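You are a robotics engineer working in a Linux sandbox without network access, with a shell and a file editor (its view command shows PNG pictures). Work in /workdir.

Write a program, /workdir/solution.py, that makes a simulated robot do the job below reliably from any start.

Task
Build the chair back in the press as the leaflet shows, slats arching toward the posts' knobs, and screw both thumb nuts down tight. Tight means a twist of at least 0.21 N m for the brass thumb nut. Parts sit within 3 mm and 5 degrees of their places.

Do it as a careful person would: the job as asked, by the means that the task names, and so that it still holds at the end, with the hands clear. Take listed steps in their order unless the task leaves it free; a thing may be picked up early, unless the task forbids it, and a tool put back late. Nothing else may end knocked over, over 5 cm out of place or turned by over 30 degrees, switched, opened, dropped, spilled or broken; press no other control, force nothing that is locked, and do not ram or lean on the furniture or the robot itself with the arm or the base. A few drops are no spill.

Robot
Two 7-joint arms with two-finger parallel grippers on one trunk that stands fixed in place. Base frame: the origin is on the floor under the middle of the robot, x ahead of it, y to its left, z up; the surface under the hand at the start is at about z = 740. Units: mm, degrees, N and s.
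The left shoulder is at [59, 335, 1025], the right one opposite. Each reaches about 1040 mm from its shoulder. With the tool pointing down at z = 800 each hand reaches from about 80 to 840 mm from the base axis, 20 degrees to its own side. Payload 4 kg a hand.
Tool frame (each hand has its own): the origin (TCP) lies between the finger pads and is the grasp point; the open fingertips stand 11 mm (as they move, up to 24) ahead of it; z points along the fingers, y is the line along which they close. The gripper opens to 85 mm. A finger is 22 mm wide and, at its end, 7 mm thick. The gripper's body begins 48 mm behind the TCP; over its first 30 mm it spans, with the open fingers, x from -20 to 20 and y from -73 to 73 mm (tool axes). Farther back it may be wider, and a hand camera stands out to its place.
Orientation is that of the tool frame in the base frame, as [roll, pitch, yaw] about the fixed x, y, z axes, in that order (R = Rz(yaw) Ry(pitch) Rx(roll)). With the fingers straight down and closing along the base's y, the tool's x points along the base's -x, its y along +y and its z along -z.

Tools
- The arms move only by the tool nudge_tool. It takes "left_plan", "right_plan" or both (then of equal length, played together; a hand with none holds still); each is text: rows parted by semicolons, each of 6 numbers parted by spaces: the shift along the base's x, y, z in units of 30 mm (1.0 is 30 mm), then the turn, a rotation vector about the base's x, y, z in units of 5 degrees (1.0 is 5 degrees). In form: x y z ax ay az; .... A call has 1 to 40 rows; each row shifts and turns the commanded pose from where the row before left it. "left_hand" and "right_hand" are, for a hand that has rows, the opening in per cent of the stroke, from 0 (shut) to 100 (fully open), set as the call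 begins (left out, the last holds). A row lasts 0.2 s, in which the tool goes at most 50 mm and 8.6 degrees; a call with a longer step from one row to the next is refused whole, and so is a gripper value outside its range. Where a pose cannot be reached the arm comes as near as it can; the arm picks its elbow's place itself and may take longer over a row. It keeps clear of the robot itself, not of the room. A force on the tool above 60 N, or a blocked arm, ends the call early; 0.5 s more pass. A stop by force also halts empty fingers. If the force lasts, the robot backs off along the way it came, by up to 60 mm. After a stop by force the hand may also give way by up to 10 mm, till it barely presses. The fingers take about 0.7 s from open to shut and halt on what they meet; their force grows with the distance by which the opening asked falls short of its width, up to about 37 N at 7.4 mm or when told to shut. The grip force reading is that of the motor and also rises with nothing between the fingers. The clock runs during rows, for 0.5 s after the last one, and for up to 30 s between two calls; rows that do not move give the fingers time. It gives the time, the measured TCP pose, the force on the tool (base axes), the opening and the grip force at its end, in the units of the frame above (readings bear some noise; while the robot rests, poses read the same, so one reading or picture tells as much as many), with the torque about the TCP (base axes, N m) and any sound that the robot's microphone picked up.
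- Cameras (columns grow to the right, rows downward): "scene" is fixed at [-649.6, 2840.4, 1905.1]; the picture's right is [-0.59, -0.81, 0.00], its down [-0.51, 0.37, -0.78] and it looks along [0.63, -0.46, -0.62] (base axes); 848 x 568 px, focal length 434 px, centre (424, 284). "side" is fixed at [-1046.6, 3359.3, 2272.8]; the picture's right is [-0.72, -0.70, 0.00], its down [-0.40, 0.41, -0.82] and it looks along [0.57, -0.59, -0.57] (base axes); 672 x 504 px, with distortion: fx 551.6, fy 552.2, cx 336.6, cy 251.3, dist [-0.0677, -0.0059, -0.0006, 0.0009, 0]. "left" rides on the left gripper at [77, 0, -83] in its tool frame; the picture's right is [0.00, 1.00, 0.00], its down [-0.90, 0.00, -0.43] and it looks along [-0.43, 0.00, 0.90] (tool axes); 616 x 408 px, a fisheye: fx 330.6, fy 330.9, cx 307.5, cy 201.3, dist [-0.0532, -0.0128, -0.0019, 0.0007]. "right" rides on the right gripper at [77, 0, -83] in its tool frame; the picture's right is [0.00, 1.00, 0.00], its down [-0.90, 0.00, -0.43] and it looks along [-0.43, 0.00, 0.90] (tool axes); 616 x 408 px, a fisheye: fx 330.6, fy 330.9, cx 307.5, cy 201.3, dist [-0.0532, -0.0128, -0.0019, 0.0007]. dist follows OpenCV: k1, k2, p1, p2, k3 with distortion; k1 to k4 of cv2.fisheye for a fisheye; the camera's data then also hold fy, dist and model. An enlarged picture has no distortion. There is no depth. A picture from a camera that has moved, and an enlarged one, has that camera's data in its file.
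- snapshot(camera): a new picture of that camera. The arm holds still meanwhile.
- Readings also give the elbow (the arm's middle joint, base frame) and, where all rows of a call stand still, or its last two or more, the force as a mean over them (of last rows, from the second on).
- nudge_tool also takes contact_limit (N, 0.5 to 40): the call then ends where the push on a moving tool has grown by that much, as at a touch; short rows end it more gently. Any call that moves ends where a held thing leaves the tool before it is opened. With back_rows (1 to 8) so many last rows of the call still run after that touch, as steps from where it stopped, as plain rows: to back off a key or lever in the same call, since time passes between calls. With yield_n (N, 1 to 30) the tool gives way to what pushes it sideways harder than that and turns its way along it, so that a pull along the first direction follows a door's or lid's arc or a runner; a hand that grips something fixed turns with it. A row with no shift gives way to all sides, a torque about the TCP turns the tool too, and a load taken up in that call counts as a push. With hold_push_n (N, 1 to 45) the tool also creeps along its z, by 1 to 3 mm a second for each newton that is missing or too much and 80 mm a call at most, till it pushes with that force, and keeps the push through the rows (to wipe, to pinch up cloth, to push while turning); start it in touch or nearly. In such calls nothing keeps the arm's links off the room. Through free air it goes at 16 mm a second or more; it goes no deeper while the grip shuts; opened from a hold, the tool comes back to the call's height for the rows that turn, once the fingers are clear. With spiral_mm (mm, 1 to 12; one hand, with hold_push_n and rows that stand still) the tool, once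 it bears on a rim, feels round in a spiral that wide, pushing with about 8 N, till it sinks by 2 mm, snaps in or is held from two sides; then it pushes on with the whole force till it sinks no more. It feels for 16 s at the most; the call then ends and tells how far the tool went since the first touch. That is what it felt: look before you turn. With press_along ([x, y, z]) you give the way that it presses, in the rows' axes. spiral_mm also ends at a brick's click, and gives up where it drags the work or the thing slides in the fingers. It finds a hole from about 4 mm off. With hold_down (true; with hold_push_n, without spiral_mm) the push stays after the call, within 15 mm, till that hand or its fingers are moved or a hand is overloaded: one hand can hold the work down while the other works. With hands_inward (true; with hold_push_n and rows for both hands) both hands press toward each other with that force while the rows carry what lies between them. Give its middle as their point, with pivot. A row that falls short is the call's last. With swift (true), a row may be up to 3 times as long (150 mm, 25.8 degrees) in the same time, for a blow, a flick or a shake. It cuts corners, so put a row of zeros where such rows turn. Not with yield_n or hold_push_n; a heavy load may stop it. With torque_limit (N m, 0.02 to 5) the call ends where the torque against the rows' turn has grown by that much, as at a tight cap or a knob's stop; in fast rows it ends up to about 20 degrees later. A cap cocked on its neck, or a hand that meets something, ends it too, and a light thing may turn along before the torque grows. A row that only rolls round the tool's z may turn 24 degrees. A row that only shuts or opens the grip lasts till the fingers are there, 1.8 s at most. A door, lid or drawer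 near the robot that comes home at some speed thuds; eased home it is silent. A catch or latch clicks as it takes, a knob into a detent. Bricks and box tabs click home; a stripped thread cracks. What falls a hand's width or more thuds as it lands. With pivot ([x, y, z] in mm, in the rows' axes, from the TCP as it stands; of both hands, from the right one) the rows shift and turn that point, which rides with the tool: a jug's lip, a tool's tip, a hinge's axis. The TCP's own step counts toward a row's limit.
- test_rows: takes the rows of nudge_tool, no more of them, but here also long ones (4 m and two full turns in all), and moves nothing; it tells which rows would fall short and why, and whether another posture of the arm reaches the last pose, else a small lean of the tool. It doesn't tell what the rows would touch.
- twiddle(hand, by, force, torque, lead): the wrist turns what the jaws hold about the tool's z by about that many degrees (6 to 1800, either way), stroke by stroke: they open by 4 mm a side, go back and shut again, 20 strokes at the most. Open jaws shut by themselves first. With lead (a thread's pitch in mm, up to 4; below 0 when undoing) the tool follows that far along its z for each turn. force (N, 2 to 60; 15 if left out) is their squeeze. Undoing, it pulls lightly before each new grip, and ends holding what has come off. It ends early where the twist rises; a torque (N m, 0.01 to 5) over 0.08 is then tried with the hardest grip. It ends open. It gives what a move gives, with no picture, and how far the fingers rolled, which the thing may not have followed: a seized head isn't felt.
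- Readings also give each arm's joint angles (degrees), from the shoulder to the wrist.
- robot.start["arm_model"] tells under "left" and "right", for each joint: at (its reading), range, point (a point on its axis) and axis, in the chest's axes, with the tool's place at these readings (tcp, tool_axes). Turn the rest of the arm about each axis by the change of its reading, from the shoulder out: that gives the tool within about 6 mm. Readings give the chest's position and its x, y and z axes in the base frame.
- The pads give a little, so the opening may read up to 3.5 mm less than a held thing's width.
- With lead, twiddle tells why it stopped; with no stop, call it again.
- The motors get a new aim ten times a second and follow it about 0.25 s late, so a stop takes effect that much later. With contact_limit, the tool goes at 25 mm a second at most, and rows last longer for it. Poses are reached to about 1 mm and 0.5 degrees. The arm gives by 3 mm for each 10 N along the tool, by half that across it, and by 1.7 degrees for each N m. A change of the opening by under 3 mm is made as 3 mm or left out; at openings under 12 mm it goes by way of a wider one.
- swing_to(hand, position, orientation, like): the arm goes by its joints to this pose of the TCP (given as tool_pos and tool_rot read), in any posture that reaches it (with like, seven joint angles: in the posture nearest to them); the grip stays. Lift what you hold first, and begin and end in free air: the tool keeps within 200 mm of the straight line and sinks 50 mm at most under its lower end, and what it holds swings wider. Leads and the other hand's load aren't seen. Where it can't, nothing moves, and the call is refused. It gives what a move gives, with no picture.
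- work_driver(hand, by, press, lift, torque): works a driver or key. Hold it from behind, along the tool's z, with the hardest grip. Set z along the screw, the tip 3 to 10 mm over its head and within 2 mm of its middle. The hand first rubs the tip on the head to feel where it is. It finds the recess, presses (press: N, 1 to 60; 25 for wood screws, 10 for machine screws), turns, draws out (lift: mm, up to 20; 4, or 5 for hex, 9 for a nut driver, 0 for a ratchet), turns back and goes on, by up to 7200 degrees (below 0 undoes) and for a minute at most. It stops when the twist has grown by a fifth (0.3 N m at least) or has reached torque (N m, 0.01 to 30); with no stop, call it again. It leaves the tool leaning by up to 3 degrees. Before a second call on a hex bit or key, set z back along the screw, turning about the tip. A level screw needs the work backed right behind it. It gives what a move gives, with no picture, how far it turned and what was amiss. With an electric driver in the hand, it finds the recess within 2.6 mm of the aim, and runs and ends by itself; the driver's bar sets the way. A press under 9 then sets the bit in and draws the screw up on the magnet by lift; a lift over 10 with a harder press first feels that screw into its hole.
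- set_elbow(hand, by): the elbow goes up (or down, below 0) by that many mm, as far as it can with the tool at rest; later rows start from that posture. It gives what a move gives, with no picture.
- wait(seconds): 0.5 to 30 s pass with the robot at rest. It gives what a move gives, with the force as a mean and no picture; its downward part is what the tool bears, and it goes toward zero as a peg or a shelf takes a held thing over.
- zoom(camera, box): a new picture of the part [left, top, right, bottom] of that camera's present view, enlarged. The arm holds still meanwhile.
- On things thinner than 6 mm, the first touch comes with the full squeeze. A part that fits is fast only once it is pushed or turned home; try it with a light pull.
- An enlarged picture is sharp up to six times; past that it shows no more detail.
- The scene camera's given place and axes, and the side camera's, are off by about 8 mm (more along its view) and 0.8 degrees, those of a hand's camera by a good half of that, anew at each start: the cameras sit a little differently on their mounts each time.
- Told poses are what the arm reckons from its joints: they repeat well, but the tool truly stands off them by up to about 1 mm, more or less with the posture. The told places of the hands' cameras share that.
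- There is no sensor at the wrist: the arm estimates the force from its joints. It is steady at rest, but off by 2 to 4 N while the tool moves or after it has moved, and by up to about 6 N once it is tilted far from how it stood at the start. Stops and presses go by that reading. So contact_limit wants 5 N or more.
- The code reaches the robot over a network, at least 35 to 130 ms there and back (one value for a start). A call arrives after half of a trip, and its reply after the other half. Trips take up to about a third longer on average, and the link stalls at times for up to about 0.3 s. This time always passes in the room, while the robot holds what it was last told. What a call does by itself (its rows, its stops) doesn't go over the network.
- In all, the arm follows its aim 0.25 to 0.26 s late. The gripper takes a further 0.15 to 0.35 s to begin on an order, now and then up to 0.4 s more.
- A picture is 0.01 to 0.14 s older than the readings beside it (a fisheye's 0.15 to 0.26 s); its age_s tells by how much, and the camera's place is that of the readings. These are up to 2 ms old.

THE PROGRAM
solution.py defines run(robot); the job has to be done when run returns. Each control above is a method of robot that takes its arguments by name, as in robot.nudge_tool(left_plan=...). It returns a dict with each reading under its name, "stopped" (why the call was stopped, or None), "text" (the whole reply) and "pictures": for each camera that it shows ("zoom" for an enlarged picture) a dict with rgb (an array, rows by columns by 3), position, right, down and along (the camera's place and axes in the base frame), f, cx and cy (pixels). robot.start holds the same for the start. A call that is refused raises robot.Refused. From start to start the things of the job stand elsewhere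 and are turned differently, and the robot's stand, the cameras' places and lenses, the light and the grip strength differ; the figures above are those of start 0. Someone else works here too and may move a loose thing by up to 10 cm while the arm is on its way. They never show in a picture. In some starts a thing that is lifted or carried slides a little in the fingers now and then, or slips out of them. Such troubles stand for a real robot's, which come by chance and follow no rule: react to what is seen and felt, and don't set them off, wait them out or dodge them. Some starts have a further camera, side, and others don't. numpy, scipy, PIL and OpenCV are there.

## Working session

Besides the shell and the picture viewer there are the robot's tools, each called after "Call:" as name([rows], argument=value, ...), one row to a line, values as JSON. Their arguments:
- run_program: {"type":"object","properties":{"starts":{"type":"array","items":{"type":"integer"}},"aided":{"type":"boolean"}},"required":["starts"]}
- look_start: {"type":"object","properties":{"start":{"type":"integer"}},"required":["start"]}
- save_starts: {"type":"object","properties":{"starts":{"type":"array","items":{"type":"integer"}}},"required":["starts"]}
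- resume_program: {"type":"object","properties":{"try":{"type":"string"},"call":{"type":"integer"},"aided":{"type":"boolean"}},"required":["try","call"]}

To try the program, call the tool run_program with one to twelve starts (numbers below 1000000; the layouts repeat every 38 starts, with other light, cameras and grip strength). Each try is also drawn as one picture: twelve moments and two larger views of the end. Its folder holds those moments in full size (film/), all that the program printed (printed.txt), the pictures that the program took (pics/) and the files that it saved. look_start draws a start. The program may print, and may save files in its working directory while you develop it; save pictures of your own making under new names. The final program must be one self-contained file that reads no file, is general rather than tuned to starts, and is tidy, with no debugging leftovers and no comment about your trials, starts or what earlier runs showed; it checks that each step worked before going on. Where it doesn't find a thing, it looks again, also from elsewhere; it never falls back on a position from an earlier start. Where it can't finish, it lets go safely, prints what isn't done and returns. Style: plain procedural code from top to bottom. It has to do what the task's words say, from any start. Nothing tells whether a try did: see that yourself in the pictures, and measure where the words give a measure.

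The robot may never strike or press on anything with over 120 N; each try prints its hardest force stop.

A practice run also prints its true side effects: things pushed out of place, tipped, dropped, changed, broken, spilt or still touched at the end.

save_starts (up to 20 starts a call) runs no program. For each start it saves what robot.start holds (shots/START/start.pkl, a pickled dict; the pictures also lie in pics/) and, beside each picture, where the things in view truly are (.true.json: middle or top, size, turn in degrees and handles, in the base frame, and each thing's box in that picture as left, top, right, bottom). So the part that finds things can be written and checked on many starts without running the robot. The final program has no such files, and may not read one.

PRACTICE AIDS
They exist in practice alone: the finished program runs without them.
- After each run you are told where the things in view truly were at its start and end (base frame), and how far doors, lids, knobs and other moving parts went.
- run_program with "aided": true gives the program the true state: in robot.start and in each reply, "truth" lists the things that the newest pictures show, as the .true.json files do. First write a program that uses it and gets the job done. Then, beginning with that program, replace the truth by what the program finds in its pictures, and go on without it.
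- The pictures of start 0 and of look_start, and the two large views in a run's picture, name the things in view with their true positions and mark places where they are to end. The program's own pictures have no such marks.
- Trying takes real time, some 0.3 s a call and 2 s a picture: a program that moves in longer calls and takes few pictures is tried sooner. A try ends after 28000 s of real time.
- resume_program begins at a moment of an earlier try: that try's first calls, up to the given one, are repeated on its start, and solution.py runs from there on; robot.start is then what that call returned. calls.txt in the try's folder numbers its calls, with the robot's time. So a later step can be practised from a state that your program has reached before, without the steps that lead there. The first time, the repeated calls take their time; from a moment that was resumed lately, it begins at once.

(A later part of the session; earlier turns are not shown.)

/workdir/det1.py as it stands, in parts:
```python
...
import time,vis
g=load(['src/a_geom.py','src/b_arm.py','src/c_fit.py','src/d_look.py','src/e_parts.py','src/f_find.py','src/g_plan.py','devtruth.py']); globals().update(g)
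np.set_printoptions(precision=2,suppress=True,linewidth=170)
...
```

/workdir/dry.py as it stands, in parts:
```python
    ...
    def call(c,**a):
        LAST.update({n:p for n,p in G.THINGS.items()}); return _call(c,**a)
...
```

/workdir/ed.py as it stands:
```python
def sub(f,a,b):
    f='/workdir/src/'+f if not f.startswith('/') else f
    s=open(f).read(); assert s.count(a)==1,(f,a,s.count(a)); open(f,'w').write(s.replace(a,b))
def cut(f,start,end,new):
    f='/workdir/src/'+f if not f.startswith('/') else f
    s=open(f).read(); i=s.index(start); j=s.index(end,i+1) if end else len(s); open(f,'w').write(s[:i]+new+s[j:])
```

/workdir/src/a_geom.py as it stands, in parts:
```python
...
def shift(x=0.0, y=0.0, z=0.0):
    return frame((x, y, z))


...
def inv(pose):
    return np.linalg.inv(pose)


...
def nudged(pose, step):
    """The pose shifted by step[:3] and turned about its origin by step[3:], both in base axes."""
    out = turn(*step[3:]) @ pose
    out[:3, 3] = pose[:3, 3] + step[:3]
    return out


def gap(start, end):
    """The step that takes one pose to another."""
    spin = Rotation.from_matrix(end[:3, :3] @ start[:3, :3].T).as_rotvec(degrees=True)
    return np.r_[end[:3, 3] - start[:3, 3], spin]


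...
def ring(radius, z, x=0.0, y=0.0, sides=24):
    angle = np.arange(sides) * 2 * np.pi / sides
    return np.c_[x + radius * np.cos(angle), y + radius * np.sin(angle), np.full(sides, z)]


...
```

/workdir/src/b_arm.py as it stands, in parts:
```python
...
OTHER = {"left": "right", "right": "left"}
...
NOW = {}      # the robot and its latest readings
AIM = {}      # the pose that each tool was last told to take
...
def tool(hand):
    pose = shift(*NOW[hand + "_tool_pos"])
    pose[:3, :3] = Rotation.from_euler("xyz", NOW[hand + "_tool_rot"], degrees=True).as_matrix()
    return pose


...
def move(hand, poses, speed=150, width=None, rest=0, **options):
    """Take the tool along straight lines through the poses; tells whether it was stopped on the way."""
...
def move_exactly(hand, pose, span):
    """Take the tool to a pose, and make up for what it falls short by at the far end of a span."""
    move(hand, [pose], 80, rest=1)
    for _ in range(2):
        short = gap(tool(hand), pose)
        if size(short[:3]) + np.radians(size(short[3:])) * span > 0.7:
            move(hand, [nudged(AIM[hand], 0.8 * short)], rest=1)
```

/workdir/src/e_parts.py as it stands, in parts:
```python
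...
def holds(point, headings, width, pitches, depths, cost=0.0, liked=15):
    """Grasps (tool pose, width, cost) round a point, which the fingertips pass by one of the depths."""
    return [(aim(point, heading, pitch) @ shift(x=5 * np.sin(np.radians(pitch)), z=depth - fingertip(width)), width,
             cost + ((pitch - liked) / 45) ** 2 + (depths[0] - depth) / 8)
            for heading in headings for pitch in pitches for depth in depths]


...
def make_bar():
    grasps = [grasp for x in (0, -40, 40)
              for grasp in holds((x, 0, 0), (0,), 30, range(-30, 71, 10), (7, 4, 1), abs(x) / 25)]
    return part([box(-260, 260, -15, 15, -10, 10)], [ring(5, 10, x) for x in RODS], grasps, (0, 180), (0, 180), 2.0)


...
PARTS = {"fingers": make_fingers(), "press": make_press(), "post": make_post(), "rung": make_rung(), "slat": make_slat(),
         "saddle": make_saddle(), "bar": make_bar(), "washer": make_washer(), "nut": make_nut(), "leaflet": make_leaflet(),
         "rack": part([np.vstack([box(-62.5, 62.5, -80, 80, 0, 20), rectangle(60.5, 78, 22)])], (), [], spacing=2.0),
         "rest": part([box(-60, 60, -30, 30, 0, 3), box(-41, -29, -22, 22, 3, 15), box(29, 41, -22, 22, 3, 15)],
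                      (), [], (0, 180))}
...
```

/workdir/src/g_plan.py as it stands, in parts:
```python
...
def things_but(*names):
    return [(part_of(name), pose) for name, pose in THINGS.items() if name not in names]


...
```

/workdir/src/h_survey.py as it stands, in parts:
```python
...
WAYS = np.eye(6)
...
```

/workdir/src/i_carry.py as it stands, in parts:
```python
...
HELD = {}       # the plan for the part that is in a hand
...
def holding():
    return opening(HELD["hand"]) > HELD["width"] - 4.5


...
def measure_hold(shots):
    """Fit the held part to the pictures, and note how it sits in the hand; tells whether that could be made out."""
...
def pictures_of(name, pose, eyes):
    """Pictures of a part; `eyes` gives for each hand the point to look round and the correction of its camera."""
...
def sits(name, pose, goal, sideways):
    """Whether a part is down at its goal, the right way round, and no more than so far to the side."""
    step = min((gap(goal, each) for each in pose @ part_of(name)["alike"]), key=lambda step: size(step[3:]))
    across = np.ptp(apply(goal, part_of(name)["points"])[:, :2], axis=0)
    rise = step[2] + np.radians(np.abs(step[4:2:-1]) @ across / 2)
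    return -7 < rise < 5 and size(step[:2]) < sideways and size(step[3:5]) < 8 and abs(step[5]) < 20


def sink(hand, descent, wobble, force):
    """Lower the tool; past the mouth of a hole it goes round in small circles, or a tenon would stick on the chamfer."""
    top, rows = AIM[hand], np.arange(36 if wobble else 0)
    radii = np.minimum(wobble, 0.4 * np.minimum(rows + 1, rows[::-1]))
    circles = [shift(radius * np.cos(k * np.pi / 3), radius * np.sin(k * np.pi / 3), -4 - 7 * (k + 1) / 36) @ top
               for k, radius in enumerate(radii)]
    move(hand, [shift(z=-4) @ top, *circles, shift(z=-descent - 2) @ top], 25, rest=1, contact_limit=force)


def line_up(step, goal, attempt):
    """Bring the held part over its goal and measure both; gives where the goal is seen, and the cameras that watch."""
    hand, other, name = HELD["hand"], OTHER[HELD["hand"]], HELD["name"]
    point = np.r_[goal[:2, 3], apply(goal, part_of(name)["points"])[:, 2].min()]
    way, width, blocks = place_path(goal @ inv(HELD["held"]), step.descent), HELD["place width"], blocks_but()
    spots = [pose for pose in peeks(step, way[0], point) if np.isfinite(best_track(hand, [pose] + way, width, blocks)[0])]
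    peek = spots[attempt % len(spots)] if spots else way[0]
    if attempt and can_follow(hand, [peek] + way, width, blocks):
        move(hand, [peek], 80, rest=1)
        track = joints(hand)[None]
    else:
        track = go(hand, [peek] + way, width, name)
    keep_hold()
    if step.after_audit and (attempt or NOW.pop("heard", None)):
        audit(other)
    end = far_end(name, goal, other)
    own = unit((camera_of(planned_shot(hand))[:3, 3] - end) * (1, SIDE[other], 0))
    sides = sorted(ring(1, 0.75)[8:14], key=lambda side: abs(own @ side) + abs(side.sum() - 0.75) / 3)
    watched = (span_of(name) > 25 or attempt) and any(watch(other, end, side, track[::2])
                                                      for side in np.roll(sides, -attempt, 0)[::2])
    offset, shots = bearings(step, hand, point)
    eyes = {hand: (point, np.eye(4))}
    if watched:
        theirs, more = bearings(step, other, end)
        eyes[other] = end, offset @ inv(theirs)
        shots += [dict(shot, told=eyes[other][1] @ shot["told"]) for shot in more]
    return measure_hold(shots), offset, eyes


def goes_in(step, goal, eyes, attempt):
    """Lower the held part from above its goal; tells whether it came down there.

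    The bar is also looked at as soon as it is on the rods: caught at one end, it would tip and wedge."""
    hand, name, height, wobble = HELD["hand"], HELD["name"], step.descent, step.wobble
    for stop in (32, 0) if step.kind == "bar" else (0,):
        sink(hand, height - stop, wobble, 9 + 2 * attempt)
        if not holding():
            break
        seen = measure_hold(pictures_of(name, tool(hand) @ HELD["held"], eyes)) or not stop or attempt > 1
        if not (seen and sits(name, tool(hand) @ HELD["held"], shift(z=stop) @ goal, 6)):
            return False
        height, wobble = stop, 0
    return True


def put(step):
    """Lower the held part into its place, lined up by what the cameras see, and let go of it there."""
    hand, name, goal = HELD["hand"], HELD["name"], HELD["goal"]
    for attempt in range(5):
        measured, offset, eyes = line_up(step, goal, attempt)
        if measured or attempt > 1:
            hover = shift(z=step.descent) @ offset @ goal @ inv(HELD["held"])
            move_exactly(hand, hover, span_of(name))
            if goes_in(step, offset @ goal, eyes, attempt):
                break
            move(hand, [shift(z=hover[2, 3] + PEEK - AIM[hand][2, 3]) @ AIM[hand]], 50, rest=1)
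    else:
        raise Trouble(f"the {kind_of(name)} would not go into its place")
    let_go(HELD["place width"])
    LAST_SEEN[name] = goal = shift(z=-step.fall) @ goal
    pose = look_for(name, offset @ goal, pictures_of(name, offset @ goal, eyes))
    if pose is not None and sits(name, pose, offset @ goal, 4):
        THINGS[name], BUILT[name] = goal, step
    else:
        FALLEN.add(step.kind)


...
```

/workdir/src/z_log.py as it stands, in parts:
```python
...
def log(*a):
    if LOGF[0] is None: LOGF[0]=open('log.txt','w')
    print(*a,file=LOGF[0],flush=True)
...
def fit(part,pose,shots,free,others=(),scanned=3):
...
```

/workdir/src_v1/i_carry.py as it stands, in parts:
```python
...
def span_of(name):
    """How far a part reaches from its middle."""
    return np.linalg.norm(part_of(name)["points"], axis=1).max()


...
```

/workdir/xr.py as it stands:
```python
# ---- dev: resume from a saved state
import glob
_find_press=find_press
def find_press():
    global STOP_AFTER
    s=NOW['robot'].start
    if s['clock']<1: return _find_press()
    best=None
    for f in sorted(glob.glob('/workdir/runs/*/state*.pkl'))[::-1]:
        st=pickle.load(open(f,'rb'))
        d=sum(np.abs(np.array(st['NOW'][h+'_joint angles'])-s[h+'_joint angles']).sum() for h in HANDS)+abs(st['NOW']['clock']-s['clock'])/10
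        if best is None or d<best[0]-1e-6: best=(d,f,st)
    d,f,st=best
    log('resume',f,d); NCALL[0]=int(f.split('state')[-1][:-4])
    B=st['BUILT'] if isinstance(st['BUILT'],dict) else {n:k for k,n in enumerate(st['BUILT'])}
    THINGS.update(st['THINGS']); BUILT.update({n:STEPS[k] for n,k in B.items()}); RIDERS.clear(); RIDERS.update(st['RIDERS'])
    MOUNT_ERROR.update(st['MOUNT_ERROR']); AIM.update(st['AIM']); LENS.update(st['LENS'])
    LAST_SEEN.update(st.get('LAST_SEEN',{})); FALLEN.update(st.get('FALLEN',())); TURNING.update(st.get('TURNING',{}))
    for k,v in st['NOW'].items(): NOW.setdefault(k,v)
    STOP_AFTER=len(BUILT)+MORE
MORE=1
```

```bash
cd /workdir; cat > /tmp/p3.py <<'EOF'
from ed import *
cut('i_carry.py','def sink(hand, descent, wobble, force):','def line_up(','''def circling(start, end, radii, rows):
    """Poses from one to another that go round in small level ellipses on the way."""
    return [nudged(start, gap(start, end) * k / rows) if k in (0, rows) else
            shift(*radii * ring(min(1, k / 4, (rows - k) / 4), 0, sides=6)[k % 6, :2])
            @ nudged(start, gap(start, end) * k / rows) for k in range(rows + 1)]


def sink(hand, descent, wobble, force):
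    """Lower the tool; past the mouth of a hole it goes round in small circles, or a tenon would stick on the chamfer."""
    top = AIM[hand]
    circles = circling(shift(z=-4) @ top, shift(z=-11) @ top, wobble, 35) if wobble else []
    move(hand, [*circles, shift(z=-descent - 2) @ top], 25, rest=1, contact_limit=force)


''')
cut('i_carry.py','def goes_in(','def put(step):','''def slide_on(goal, eyes):
    """Work the bar onto both rods and down them; it tips in the fingers while one end is caught on a rod's tip."""
    hand, hover = HELD["hand"], AIM[HELD["hand"]]
    start, end = shift(z=-3) @ hover, shift(z=-17) @ hover
    for reach in (2.5, 3.5, 4.5):
        move(hand, circling(start, end, (reach, 1.3), 56), 25, rest=1, contact_limit=30)
        pose = tool(hand) @ HELD["held"]
        ways = WAYS[[2, 3, 0, 1, 5]] * np.array([[3], [4], [2], [1.5], [0.5]])
        found = fit(PARTS["bar"], pose, pictures_of("bar", pose, eyes), ways, things_but(), scanned=2)[0]
        tipped = gap(pose, found)[3] * WAYS[3]
        HELD["held"] = inv(tool(hand)) @ nudged(pose, tipped)
        slope = np.degrees(np.arcsin(found[2, 0] * np.sign(found[1, 0])))
        if not holding() or abs(slope) < 1.3:
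            break
        start, end = end, nudged(end @ HELD["held"], -slope * WAYS[3]) @ inv(HELD["held"])
    if abs(slope) < 1.3 and found[2, 3] < goal[2, 3] + 37:
        move(hand, circling(end, shift(z=-34) @ end, 0.8, 36), 25, rest=1, contact_limit=22)


def goes_in(step, goal, eyes, attempt):
    """Lower the held part from above its goal; tells whether it came down there."""
    hand, name = HELD["hand"], HELD["name"]
    if step.kind == "bar":
        slide_on(goal, eyes)
    else:
        sink(hand, step.descent, step.wobble, 9 + 2 * attempt)
    if not holding():
        return True
    measure_hold(pictures_of(name, tool(hand) @ HELD["held"], eyes))
    return sits(name, tool(hand) @ HELD["held"], goal, 6)


''')
sub('e_parts.py','holds((x, 0, 0), (0,), 30, range(-30, 71, 10), (7, 4, 1), abs(x) / 25)]','holds((x, 0, 0), (0,), 30, (*range(-30, 51, 10), 54, 57), (7, 4, 1), abs(x) / 25)]')
EOF
python3 /tmp/p3.py; cat > x4.py <<'EOF'
# ---- dev: bar insertion with deliberate errors
def audit(hand): pass
def truth_bar():
    call('snapshot',camera=OTHER[HELD['hand']])
    return [(t['centre'],t['yaw'],t['tilt']) for t in NOW['truth'] if t['name']=='press bar']
def put(step):
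    hand,name,goal=HELD['hand'],HELD['name'],HELD['goal']
    for k,err in enumerate([(2.5,0,0),(0,2.3,0),(1.5,0,.5),(0,0,.8),(-2,-2,.3),(-1,1,-.7),(0,-2.3,0)]):
        measured,offset,eyes=line_up(step,goal,0 if k==0 else 6)
        hover=nudged(shift(z=step.descent)@offset@goal,np.array([err[0],err[1],0,0,0,err[2]]))@inv(HELD['held'])
        move_exactly(hand,hover,span_of(name))
        log('TRIAL',err,measured,truth_bar())
        ok=goes_in(step,offset@goal,eyes,0)
        log('RESULT',ok,truth_bar())
        if not holding(): break
        # back up, centred
        here=tool(hand)
        if ok: top=shift(z=step.descent+8)@offset@goal@inv(HELD['held']); start=offset@goal@inv(HELD['held'])
        else: top=shift(z=hover[2,3]+8-here[2,3])@here; start=here
        move(hand,circling(start,top,1.0,78),25,rest=1,contact_limit=15)
        log('BACK',truth_bar())
        if NOW['stopped'] or tool(hand)[2,3]<top[2,3]-5: break
        move(hand,[shift(z=17)@AIM[hand]],50,rest=1)
    raise SystemExit
EOF
python3 mk.py xr.py x4.py; ls runs/038_start75/state*.pkl | sed 's/.*state//' | sort -n | tr '\n' ' '; grep "^=== 10" runs/038_start75/log.txt | head -1
```

```text
20.pkl 74.pkl 101.pkl 129.pkl 155.pkl 186.pkl 213.pkl 242.pkl 289.pkl 319.pkl 345.pkl 476.pkl 909.pkl 1416.pkl 1522.pkl 1968.pkl 2494.pkl 2931.pkl === 10 built, at call 345 clock 492 real 823 missing []
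```

```bash
cd /workdir && ls && wc -l src/*.py && cat x4.py && cat xr.py
```

```text
cal1.py
col.py
col2.py
det1.py
devlib.py
devtruth.py
dimfit.py
dry.py
dryall.sh
dv.py
e1.py
e2.py
e3.py
e4.py
e5.py
e6.py
e7.py
e8.py
ed.py
exp.py
exp2.py
exp3.py
fing.py
fing2.py
fing3.py
fv.py
gaps.py
geo1.py
geo2.py
geo3.py
ik1.py
leaf.pkl
lf.py
lf2.py
lf3.py
lg.sh
mk.py
mm.py
mont.py
nutfit.py
ov.py
pics
presses.pkl
rf.py
runs
s1.py
shots
solution.py
src
src_bak1
src_bak2
src_v1
st.py
start0
stk.py
t1.py
t10.py
t11.py
t2.py
t3.py
t4.py
t5.py
t6.py
t7.py
t8.py
t9.py
tmp1.py
v
vis.py
why.py
why2.py
x1.py
x2.py
x3.py
x4.py
xr.py
   135 src/a_geom.py
   367 src/b_arm.py
   174 src/c_fit.py
    93 src/d_look.py
   134 src/e_parts.py
   112 src/f_find.py
   191 src/g_plan.py
   283 src/h_survey.py
   390 src/i_carry.py
   114 src/j_screw.py
    58 src/k_run.py
    83 src/z_log.py
  2134 total
# ---- dev: bar insertion with deliberate errors
def audit(hand): pass
def truth_bar():
    call('snapshot',camera=OTHER[HELD['hand']])
    return [(t['centre'],t['yaw'],t['tilt']) for t in NOW['truth'] if t['name']=='press bar']
def put(step):
    hand,name,goal=HELD['hand'],HELD['name'],HELD['goal']
    for k,err in enumerate([(2.5,0,0),(0,2.3,0),(1.5,0,.5),(0,0,.8),(-2,-2,.3),(-1,1,-.7),(0,-2.3,0)]):
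        measured,offset,eyes=line_up(step,goal,0 if k==0 else 6)
        hover=nudged(shift(z=step.descent)@offset@goal,np.array([err[0],err[1],0,0,0,err[2]]))@inv(HELD['held'])
        move_exactly(hand,hover,span_of(name))
        log('TRIAL',err,measured,truth_bar())
        ok=goes_in(step,offset@goal,eyes,0)
        log('RESULT',ok,truth_bar())
        if not holding(): break
        # back up, centred
        here=tool(hand)
        if ok: top=shift(z=step.descent+8)@offset@goal@inv(HELD['held']); start=offset@goal@inv(HELD['held'])
        else: top=shift(z=hover[2,3]+8-here[2,3])@here; start=here
        move(hand,circling(start,top,1.0,78),25,rest=1,contact_limit=15)
        log('BACK',truth_bar())
        if NOW['stopped'] or tool(hand)[2,3]<top[2,3]-5: break
        move(hand,[shift(z=17)@AIM[hand]],50,rest=1)
    raise SystemExit
# ---- dev: resume from a saved state
import glob
_find_press=find_press
def find_press():
    global STOP_AFTER
    s=NOW['robot'].start
    if s['clock']<1: return _find_press()
    best=None
    for f in sorted(glob.glob('/workdir/runs/*/state*.pkl'))[::-1]:
        st=pickle.load(open(f,'rb'))
        d=sum(np.abs(np.array(st['NOW'][h+'_joint angles'])-s[h+'_joint angles']).sum() for h in HANDS)+abs(st['NOW']['clock']-s['clock'])/10
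        if best is None or d<best[0]-1e-6: best=(d,f,st)
    d,f,st=best
    log('resume',f,d); NCALL[0]=int(f.split('state')[-1][:-4])
    B=st['BUILT'] if isinstance(st['BUILT'],dict) else {n:k for k,n in enumerate(st['BUILT'])}
    THINGS.update(st['THINGS']); BUILT.update({n:STEPS[k] for n,k in B.items()}); RIDERS.clear(); RIDERS.update(st['RIDERS'])
    MOUNT_ERROR.update(st['MOUNT_ERROR']); AIM.update(st['AIM']); LENS.update(st['LENS'])
    LAST_SEEN.update(st.get('LAST_SEEN',{})); FALLEN.update(st.get('FALLEN',())); TURNING.update(st.get('TURNING',{}))
    for k,v in st['NOW'].items(): NOW.setdefault(k,v)
    STOP_AFTER=len(BUILT)+MORE
MORE=1
```

```bash
cd /workdir && cat src/i_carry.py
```

```text
# ---------------------------------------------------------------- taking a part

BUILT = {}      # name -> step, for the parts that are in their places
HELD = {}       # the plan for the part that is in a hand
PEEK = 25.0     # how far above the start of its last descent a part is held while it is measured


def still_there(name, hands):
    """Measure a loose part's pose anew from close by; tells whether it was found where it was.

    Of two hands, the first one sees an end of the part and the second is about to take it."""
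    for hand in hands:
        for each in [RIDERS[name][0], name] if name in RIDERS else [name]:
            thing, others = loaded(each), things_but(each, *riders_of(each))
            if each not in RIDERS:
                shots = enlarge(hand, in_sight(hand, thing, THINGS[each], others))
            spread = 1.5 if each in RIDERS else 6
            ways = on_table(spread, min(15, 50 * spread / span_of(each)))
            pose, sure, _ = fit(thing, THINGS[each], shots, ways, others)
            if sure < SURE - 0.07:
                forget(each)
                RIDERS.pop(each, None)
                return False
            note(each, pose)
    return True


def plan_drag(name):
    """The hand, the tool's pose on a part's top and the shift that bring the part where there is more room."""
    thing, pose, blocks = part_of(name), THINGS[name], blocks_but(name)
    points = apply(pose, thing["points"][::3])
    top, rim = np.r_[pose[:2, 3], points[:, 2].max()], points[points[:, 2] > TABLE + 2.5]
    shifts, walls = np.vstack([ring(length, 0) for length in (15, 28)]), blocks[1:]
    spare = np.array([room_for(rim + share * shifts[:, None], np.zeros(len(rim)), walls)
                      for share in (0, 0.15, 0.4, 0.7, 1)])
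    middle = apply(THINGS["press"], (-190, 0, 0))[:2]
    worth = np.minimum(spare[-1], 45) - np.linalg.norm(top[:2] + shifts[:, :2] - middle, axis=1) / 4
    worth[spare.min(axis=0) < min(spare[0, 0] - 0.3, 3)] = -np.inf
    step, options = shifts[np.argmax(worth)], []
    for hand, heading, pitch in itertools.product(HANDS, range(-180, 180, 15), (0, 10, 20, 30, 40)):
        touch = aim(top, heading, pitch) @ shift(x=10 * (pitch > 0), z=-fingertip(0))
        poses = np.array([shift(*share * step) @ touch for share in (0, 0.5, 1)] + [touch @ shift(z=-BACK_OFF)])
        if np.isfinite(worth.max()) and 270 < stretch(hand, poses).min() and stretch(hand, poses).max() < 725:
            cost = pitch / 10 - min(hand_room(shift(z=8) @ poses, 0, walls).min(), 10) + facing(hand, poses)[0]
            options.append((cost + max(0, -SIDE[hand] * top[1]) / 100, hand, poses[0]))
    for _, hand, touch in sorted(options, key=lambda option: option[0])[:25]:
        path = [touch @ shift(z=-BACK_OFF), shift(z=8) @ touch, shift(*step + 8 * UP) @ touch]
        if np.isfinite(best_track(hand, path, 0, blocks)[0]):
            return hand, path, step
    raise Trouble(f"found no way to take a {kind_of(name)}")


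def drag(name):
    """Draw a part that cannot be gripped where it lies into the open, with the fingertips pressed on its top."""
    hand, path, step = plan_drag(name)
    go(hand, path, 0, name)
    grip(hand, 0)
    move(hand, path[1:2], 80)
    move(hand, [shift(z=-12) @ AIM[hand]], 10, contact_limit=5)
    move(hand, [], rest=3, hold_push_n=8, press_along=[0, 0, -1])
    move(hand, [shift(*step) @ AIM[hand]], 20, hold_push_n=8, press_along=[0, 0, -1])
    AIM[hand] = tool(hand)
    move(hand, [shift(z=15) @ AIM[hand], shift(z=15) @ AIM[hand] @ shift(z=-BACK_OFF)], 100)
    forget(name)


def take(plan):
    """Pick up a part as planned."""
    name, hand = plan["name"], plan["hand"]
    before, hands, thing = THINGS[name], [hand], part_of(name)
    track = go(hand, pick_path(plan["pick"]), plan["pick width"], name)
    if span_of(name) > 100 and watch(OTHER[hand], far_end(name, before, OTHER[hand]), (0, 0.5, 1), track[::2]):
        hands.insert(0, OTHER[hand])
    grip(hand, plan["pick width"])
    if not still_there(name, hands):
        raise Trouble(f"the {kind_of(name)} is not where it was")
    thin = apply(before, thing["points"])[:, 2].max() < TABLE + 8
    pick = shift(z=-1.5 * thin) @ THINGS[name] @ inv(before) @ plan["pick"]
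    move_exactly(hand, pick @ shift(z=-45), 50)
    blocked = move(hand, [AIM[hand] @ shift(z=45)], 25, contact_limit=10) and size(gap(tool(hand), pick)[:3]) > 2.5
    if not blocked:
        grip(hand, 0)
    if blocked or not -4 < opening(hand) - plan["width"] < 2.5:
        grip(hand, plan["pick width"])
        move(hand, [AIM[hand] @ shift(z=-BACK_OFF)], 100)
        for each in set(NAMES) & set(THINGS) - set(BUILT) - set(RIDERS):
            if size(gap(THINGS[each], before)[:3]) < 200:
                forget(each)
        raise Trouble(f"could not get hold of the {kind_of(name)}")
    LOAD[hand] = np.c_[apply(plan["held"], thing["balls"][:, :3]), thing["balls"][:, 3]]
    HELD.update(plan, origin=THINGS[name], seat=RIDERS.pop(name, None))
    TURNING.pop(name, None)
    forget(name)
    move(hand, [shift(z=LIFT) @ AIM[hand]], 80)
    keep_hold()


def holding():
    return opening(HELD["hand"]) > HELD["width"] - 4.5


def keep_hold():
    if not holding():
        raise Trouble(f"the {kind_of(HELD['name'])} slipped out of the fingers")


# ---------------------------------------------------------------- putting a part in its place


def landmarks(step, point):
    """The edges of what has been built, round a point, by which a step's part is lined up."""
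    return joined([(part_of(name), shift(*-point) @ THINGS[name])
                   for name in ["press", *BUILT] if kind_of(name) in step.marks], step.radius)


def peeks(step, hover, point):
    """Tool poses above the hover pose, those first from which the part in the hand hides least of its place."""
    hand, name = HELD["hand"], HELD["name"]
    poses = np.array([shift(*offset) @ hover for offset in [PEEK * UP, *ring(32, PEEK, sides=8)]])
    marks, blocks = landmarks(step, point), blocks_but()
    seen = [len(in_sight(hand, marks, shift(*point), things_but() + [(part_of(name), pose @ HELD["held"])], pose))
            for pose in poses] * np.r_[1.2, np.ones(8)]
    spare = np.minimum(room_for(carried(poses, LOAD[hand]), LOAD[hand][:, 3], blocks),
                       hand_room(poses, opening(hand), blocks))
    return [poses[k] for k in np.argsort(-seen) if spare[k] > min(10, spare[0] - 1)]


def bearings(step, hand, point):
    """How far the things round a point stand off their places as a hand's camera sees them, and its pictures."""
    held = part_of(HELD["name"]), tool(HELD["hand"]) @ HELD["held"]
    marks, others = landmarks(step, point), things_but() + [held]
    own = in_sight(hand, *held, things_but())
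    own = own[np.linalg.norm(own - point, axis=1) < 190]
    shots = enlarge(hand, np.vstack([in_sight(hand, marks, shift(*point), others), own]))
    ways = WAYS[[0, 1, 2, 5]] * np.array([[4], [4], [1], [0.5]])
    found, sure, evidence = fit(marks, shift(*point), shots, ways, others, scanned=2)
    if step.kind == "saddle":
        found[1, 3] = point[1]
    return found @ shift(*-point) if sure > SURE - 0.07 and evidence > 5 else np.eye(4), shots


def measure_hold(shots):
    """Fit the held part to the pictures, and note how it sits in the hand; tells whether that could be made out."""
    hand, name = HELD["hand"], HELD["name"]
    pose, (x, y, z) = tool(hand) @ HELD["held"], tool(hand)[:3, :3].T

    def ways(slide):
        spins = min(3 * slide, 100 * slide / span_of(name)) * y, 0.6 * x, 0.6 * z
        turns = [np.r_[np.cross(np.radians(spin), pose[:3, 3] - tool(hand)[:3, 3]), spin] for spin in spins]
        return [np.r_[slide * x, 0, 0, 0], np.r_[slide * z, 0, 0, 0], *turns, np.r_[0.5 * y, 0, 0, 0]]

    found, sure, _ = fit_near_or_far(part_of(name), pose, shots, ways, things_but())
    if sure > SURE - 0.12:
        HELD["held"] = inv(tool(hand)) @ found
    return sure > SURE - 0.12


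def pictures_of(name, pose, eyes):
    """Pictures of a part; `eyes` gives for each hand the point to look round and the correction of its camera."""
    shots = []
    for hand, (point, correction) in eyes.items():
        points = in_sight(hand, part_of(name), inv(correction) @ pose, things_but(name))
        shots += [dict(shot, told=correction @ shot["told"])
                  for shot in enlarge(hand, points[np.linalg.norm(points - point, axis=1) < 190], 14)]
    return shots


def sits(name, pose, goal, sideways):
    """Whether a part is down at its goal, the right way round, and no more than so far to the side."""
    step = min((gap(goal, each) for each in pose @ part_of(name)["alike"]), key=lambda step: size(step[3:]))
    across = np.ptp(apply(goal, part_of(name)["points"])[:, :2], axis=0)
    rise = step[2] + np.radians(np.abs(step[4:2:-1]) @ across / 2)
    return -7 < rise < 5 and size(step[:2]) < sideways and size(step[3:5]) < 8 and abs(step[5]) < 20


def circling(start, end, radii, rows):
    """Poses from one to another that go round in small level ellipses on the way."""
    return [nudged(start, gap(start, end) * k / rows) if k in (0, rows) else
            shift(*radii * ring(min(1, k / 4, (rows - k) / 4), 0, sides=6)[k % 6, :2])
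            @ nudged(start, gap(start, end) * k / rows) for k in range(rows + 1)]


def sink(hand, descent, wobble, force):
    """Lower the tool; past the mouth of a hole it goes round in small circles, or a tenon would stick on the chamfer."""
    top = AIM[hand]
    circles = circling(shift(z=-4) @ top, shift(z=-11) @ top, wobble, 35) if wobble else []
    move(hand, [*circles, shift(z=-descent - 2) @ top], 25, rest=1, contact_limit=force)


def line_up(step, goal, attempt):
    """Bring the held part over its goal and measure both; gives where the goal is seen, and the cameras that watch."""
    hand, other, name = HELD["hand"], OTHER[HELD["hand"]], HELD["name"]
    point = np.r_[goal[:2, 3], apply(goal, part_of(name)["points"])[:, 2].min()]
    way, width, blocks = place_path(goal @ inv(HELD["held"]), step.descent), HELD["place width"], blocks_but()
    spots = [pose for pose in peeks(step, way[0], point) if np.isfinite(best_track(hand, [pose] + way, width, blocks)[0])]
    peek = spots[attempt % len(spots)] if spots else way[0]
    if attempt and can_follow(hand, [peek] + way, width, blocks):
        move(hand, [peek], 80, rest=1)
        track = joints(hand)[None]
    else:
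        track = go(hand, [peek] + way, width, name)
    keep_hold()
    if step.after_audit and (attempt or NOW.pop("heard", None)):
        audit(other)
    end = far_end(name, goal, other)
    own = unit((camera_of(planned_shot(hand))[:3, 3] - end) * (1, SIDE[other], 0))
    sides = sorted(ring(1, 0.75)[8:14], key=lambda side: abs(own @ side) + abs(side.sum() - 0.75) / 3)
    watched = (span_of(name) > 25 or attempt) and any(watch(other, end, side, track[::2])
                                                      for side in np.roll(sides, -attempt, 0)[::2])
    offset, shots = bearings(step, hand, point)
    eyes = {hand: (point, np.eye(4))}
    if watched:
        theirs, more = bearings(step, other, end)
        eyes[other] = end, offset @ inv(theirs)
        shots += [dict(shot, told=eyes[other][1] @ shot["told"]) for shot in more]
    return measure_hold(shots), offset, eyes


def slide_on(goal, eyes):
    """Work the bar onto both rods and down them; it tips in the fingers while one end is caught on a rod's tip."""
    hand, hover = HELD["hand"], AIM[HELD["hand"]]
    start, end = shift(z=-3) @ hover, shift(z=-17) @ hover
    for reach in (2.5, 3.5, 4.5):
        move(hand, circling(start, end, (reach, 1.3), 56), 25, rest=1, contact_limit=30)
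        pose = tool(hand) @ HELD["held"]
        ways = WAYS[[2, 3, 0, 1, 5]] * np.array([[3], [4], [2], [1.5], [0.5]])
        found = fit(PARTS["bar"], pose, pictures_of("bar", pose, eyes), ways, things_but(), scanned=2)[0]
        tipped = gap(pose, found)[3] * WAYS[3]
        HELD["held"] = inv(tool(hand)) @ nudged(pose, tipped)
        slope = np.degrees(np.arcsin(found[2, 0] * np.sign(found[1, 0])))
        if not holding() or abs(slope) < 1.3:
            break
        start, end = end, nudged(end @ HELD["held"], -slope * WAYS[3]) @ inv(HELD["held"])
    if abs(slope) < 1.3 and found[2, 3] < goal[2, 3] + 37:
        move(hand, circling(end, shift(z=-34) @ end, 0.8, 36), 25, rest=1, contact_limit=22)


def goes_in(step, goal, eyes, attempt):
    """Lower the held part from above its goal; tells whether it came down there."""
    hand, name = HELD["hand"], HELD["name"]
    if step.kind == "bar":
        slide_on(goal, eyes)
    else:
        sink(hand, step.descent, step.wobble, 9 + 2 * attempt)
    if not holding():
        return True
    measure_hold(pictures_of(name, tool(hand) @ HELD["held"], eyes))
    return sits(name, tool(hand) @ HELD["held"], goal, 6)


def put(step):
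    """Lower the held part into its place, lined up by what the cameras see, and let go of it there."""
    hand, name, goal = HELD["hand"], HELD["name"], HELD["goal"]
    for attempt in range(5):
        measured, offset, eyes = line_up(step, goal, attempt)
        if measured or attempt > 1:
            hover = shift(z=step.descent) @ offset @ goal @ inv(HELD["held"])
            move_exactly(hand, hover, span_of(name))
            if goes_in(step, offset @ goal, eyes, attempt):
                break
            move(hand, [shift(z=hover[2, 3] + PEEK - AIM[hand][2, 3]) @ AIM[hand]], 50, rest=1)
    else:
        raise Trouble(f"the {kind_of(name)} would not go into its place")
    let_go(HELD["place width"])
    LAST_SEEN[name] = goal = shift(z=-step.fall) @ goal
    pose = look_for(name, offset @ goal, pictures_of(name, offset @ goal, eyes))
    if pose is not None and sits(name, pose, offset @ goal, 4):
        THINGS[name], BUILT[name] = goal, step
    else:
        FALLEN.add(step.kind)


def let_go(width):
    hand = HELD["hand"]
    grip(hand, width)
    LOAD[hand] = NOTHING
    HELD.clear()
    move(hand, [AIM[hand] @ shift(z=-BACK_OFF)], 100, rest=1)


def on_press(name, pose):
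    """Whether a part at this pose is in the way of what is built on the press."""
    x, y, z = apply(inv(THINGS["press"]) @ pose, part_of(name)["points"]).T
    return ((np.abs(x) < 32) & (np.abs(y) < 270) & (z > 45)).any()


def way_down(goal):
    """The tool's path for laying the held part down at a pose; its last few millimetres are left to the touch."""
    return place_path(shift(z=8) @ goal @ inv(HELD["held"]), LIFT - 8)


def set_down(goal, width):
    """Lay the held part down at a pose on the table, or stand it where it stood."""
    hand, name = HELD["hand"], HELD["name"]
    go(hand, way_down(goal), width, name)
    keep_hold()
    move_exactly(hand, shift(z=20) @ goal @ inv(HELD["held"]), span_of(name))
    sink(hand, 22, 1.5 * (goal[2, 3] > TABLE + 50), 6)
    THINGS[name] = goal
    let_go(width)


def put_back():
    """Put the held part back where it was, or else anywhere on the table."""
    hand, name, width, origin, seat = (HELD[key] for key in ("hand", "name", "pick width", "origin", "seat"))
    keep_hold()
    move(hand, [shift(z=LIFT) @ AIM[hand]], 80)
    goals = [origin] * (not on_press(name, origin)) + [goal for way in ways_of(name) for goal in stopovers(name, way)]
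    for goal in goals:
        if best_track(hand, way_down(goal), width, blocks_but())[1] is not None:
            set_down(goal, width)
            if seat and goal is origin:
                RIDERS[name] = seat
            return
    raise Trouble(f"found no place to lay a {kind_of(name)} down")


def free_hand():
    """After a mishap, put the held part down, or note where it fell."""
    hand, name = HELD["hand"], HELD["name"]
    try:
        put_back()
    except Trouble:
        if holding():
            move(hand, [shift(z=TABLE - AIM[hand][2, 3]) @ AIM[hand]], 25, contact_limit=6)
        pose = tool(hand) @ HELD["held"]
        if size(gap(pose, HELD["origin"])[:3]) > LIFT + 5:
            LAST_SEEN[name] = pose
        FALLEN.add(kind_of(name))
        let_go(HELD["pick width"])


def audit(hand):
    """Look over the chair's parts that have been placed; one that is not seen in its place counts as astray."""
    names = [name for name in BUILT if kind_of(name) in ("post", "rung", "slat", "saddle")]
    points = apply(THINGS["press"], box(-15, 15, -200, 180, 30, 200))
    for toward in ((-1, 0.25 * SIDE[hand], 0.7), (-1, -0.3 * SIDE[hand], 1.2)):
        if names and look_at(hand, points, toward, 400):
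            poses = [look_for(name, THINGS[name], close_up(hand, name, THINGS[name])) for name in names]
            names = [name for name, pose in zip(names, poses) if pose is None or not sits(name, pose, THINGS[name], 6)]
    for name in names:
        FALLEN.add(BUILT.pop(name).kind)
        forget(name)
    if names:
        raise Trouble(f"a {kind_of(names[0])} is not in its place")


def part_at(step):
    return next((name for name, each in BUILT.items() if each is step), None)


def loose(kind=None):
    return [name for name in NAMES if name not in BUILT and kind in (None, kind_of(name))]


def take_stock(step):
    """Count as built what sits in a place as high as the step's; what was built higher up has to come off again."""
    for each in STEPS:
        place, rise = THINGS["press"] @ each.place, (each.place - step.place)[2, 3]
        if rise > 1 and part_at(each):
            if TURNING.get(part_at(each), {}).get("sunk", 0) > 0.5:
                raise Trouble(f"a {step.kind} is out of its place under the nuts")
            del BUILT[part_at(each)]
        for name in loose(each.kind):
            if abs(rise) < 1 and not part_at(each) and sits(name, THINGS[name], place, 5):
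                THINGS[name] = min(place @ part_of(name)["alike"], key=lambda pose: size(gap(pose, THINGS[name])[3:]))
                BUILT[name] = each


def install(step):
    """Put a part in a step's place, or else move one that is in the way, or that cannot be taken there as it lies."""
    astray = sorted((name for name in loose() if on_press(name, THINGS[name])), key=lambda name: THINGS[name][2, 3])
    names = astray[-1:] or loose(step.kind)
    own = next(each for each in [step] + STEPS if each.kind == kind_of(names[0]) and not part_at(each))
    goal, drop = shift(z=own.fall) @ THINGS["press"] @ own.place, own.descent + PEEK
    if own is step:
        plans = [choose_grasp(name, THINGS[name], goal, drop, part_of(name)["grasps"]) for name in names]
        plans = [plan for plan in plans if plan] or [plan_move(name, THINGS[name], goal, drop) for name in names]
        if any(plans):
            take(min(filter(None, plans), key=lambda plan: plan["cost"]))
            return put(step)
    name = names[CHANCE.integers(len(names))]
    plan = plan_stopover(name, goal, drop)
    if plan:
        take(plan)
        set_down(plan["goal"], plan["place width"])
    elif THINGS[name][2, 3] < TABLE + 16:
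        drag(name)
    else:
        raise Trouble(f"found no way to take a {own.kind} to its place")
```

Call:
resume_program(try="038_start75", call=345, aided=true)

```text
start 75: the program ran to its end; ended at 873 s after 188 calls; force stops 0; side effects: lb beam is still touched; picture: runs/039_start75/film.png
truly, at the start (base frame, mm): ash chair post middle [456.0, 90.0, 754.0], turned -90.0 degrees; ash chair post middle [513.0, -40.0, 754.0], turned -90.0 degrees; short oak rung middle [519.0, 438.0, 818.0], turned -79.0 degrees; short oak rung middle [573.0, 448.0, 818.0], turned -79.0 degrees; short oak rung middle [627.0, 458.0, 818.0], turned -79.0 degrees; arched cherry slat middle [532.0, 367.0, 818.0], turned -79.0 degrees; arched cherry slat middle [587.0, 377.0, 818.0], turned -79.0 degrees; arched cherry slat middle [641.0, 388.0, 818.0], turned -79.0 degrees; walnut saddle block middle [437.0, -164.0, 752.0], turned -2.0 degrees; walnut saddle block middle [479.0, -392.0, 752.0], turned -98.0 degrees; press bar middle [605.0, 7.0, 750.0], turned -96.0 degrees; steel washer middle [666.0, -325.0, 756.0], turned -75.0 degrees; steel washer middle [684.0, -393.0, 756.0], turned -75.0 degrees; brass thumb nut middle [577.0, -399.0, 747.0], turned 32.0 degrees; brass thumb nut middle [507.0, -317.0, 747.0], turned -146.0 degrees
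truly, at the end (base frame, mm): ash chair post middle [703.0, 3.0, 782.0], turned -90.0 degrees; ash chair post middle [703.0, 3.0, 920.0], turned -90.0 degrees; short oak rung middle [703.0, 170.0, 851.0], turned -135.0 degrees; short oak rung middle [703.0, 110.0, 851.0], turned -120.0 degrees; short oak rung middle [703.0, 50.0, 851.0], turned -123.0 degrees; arched cherry slat middle [703.0, -21.0, 851.0], turned -90.0 degrees; arched cherry slat middle [703.0, -81.0, 851.0], turned -90.0 degrees; arched cherry slat middle [702.0, -141.0, 851.0], turned -90.0 degrees; walnut saddle block middle [703.0, 139.0, 934.0], turned 90.0 degrees; walnut saddle block middle [702.0, -105.0, 934.0], turned 89.0 degrees; press bar middle [702.0, 8.0, 1028.0], turned -90.0 degrees; leaflet middle [871.0, -157.0, 873.0], turned -97.0 degrees; parts block middle [579.0, 416.0, 751.0], turned -79.0 degrees
```

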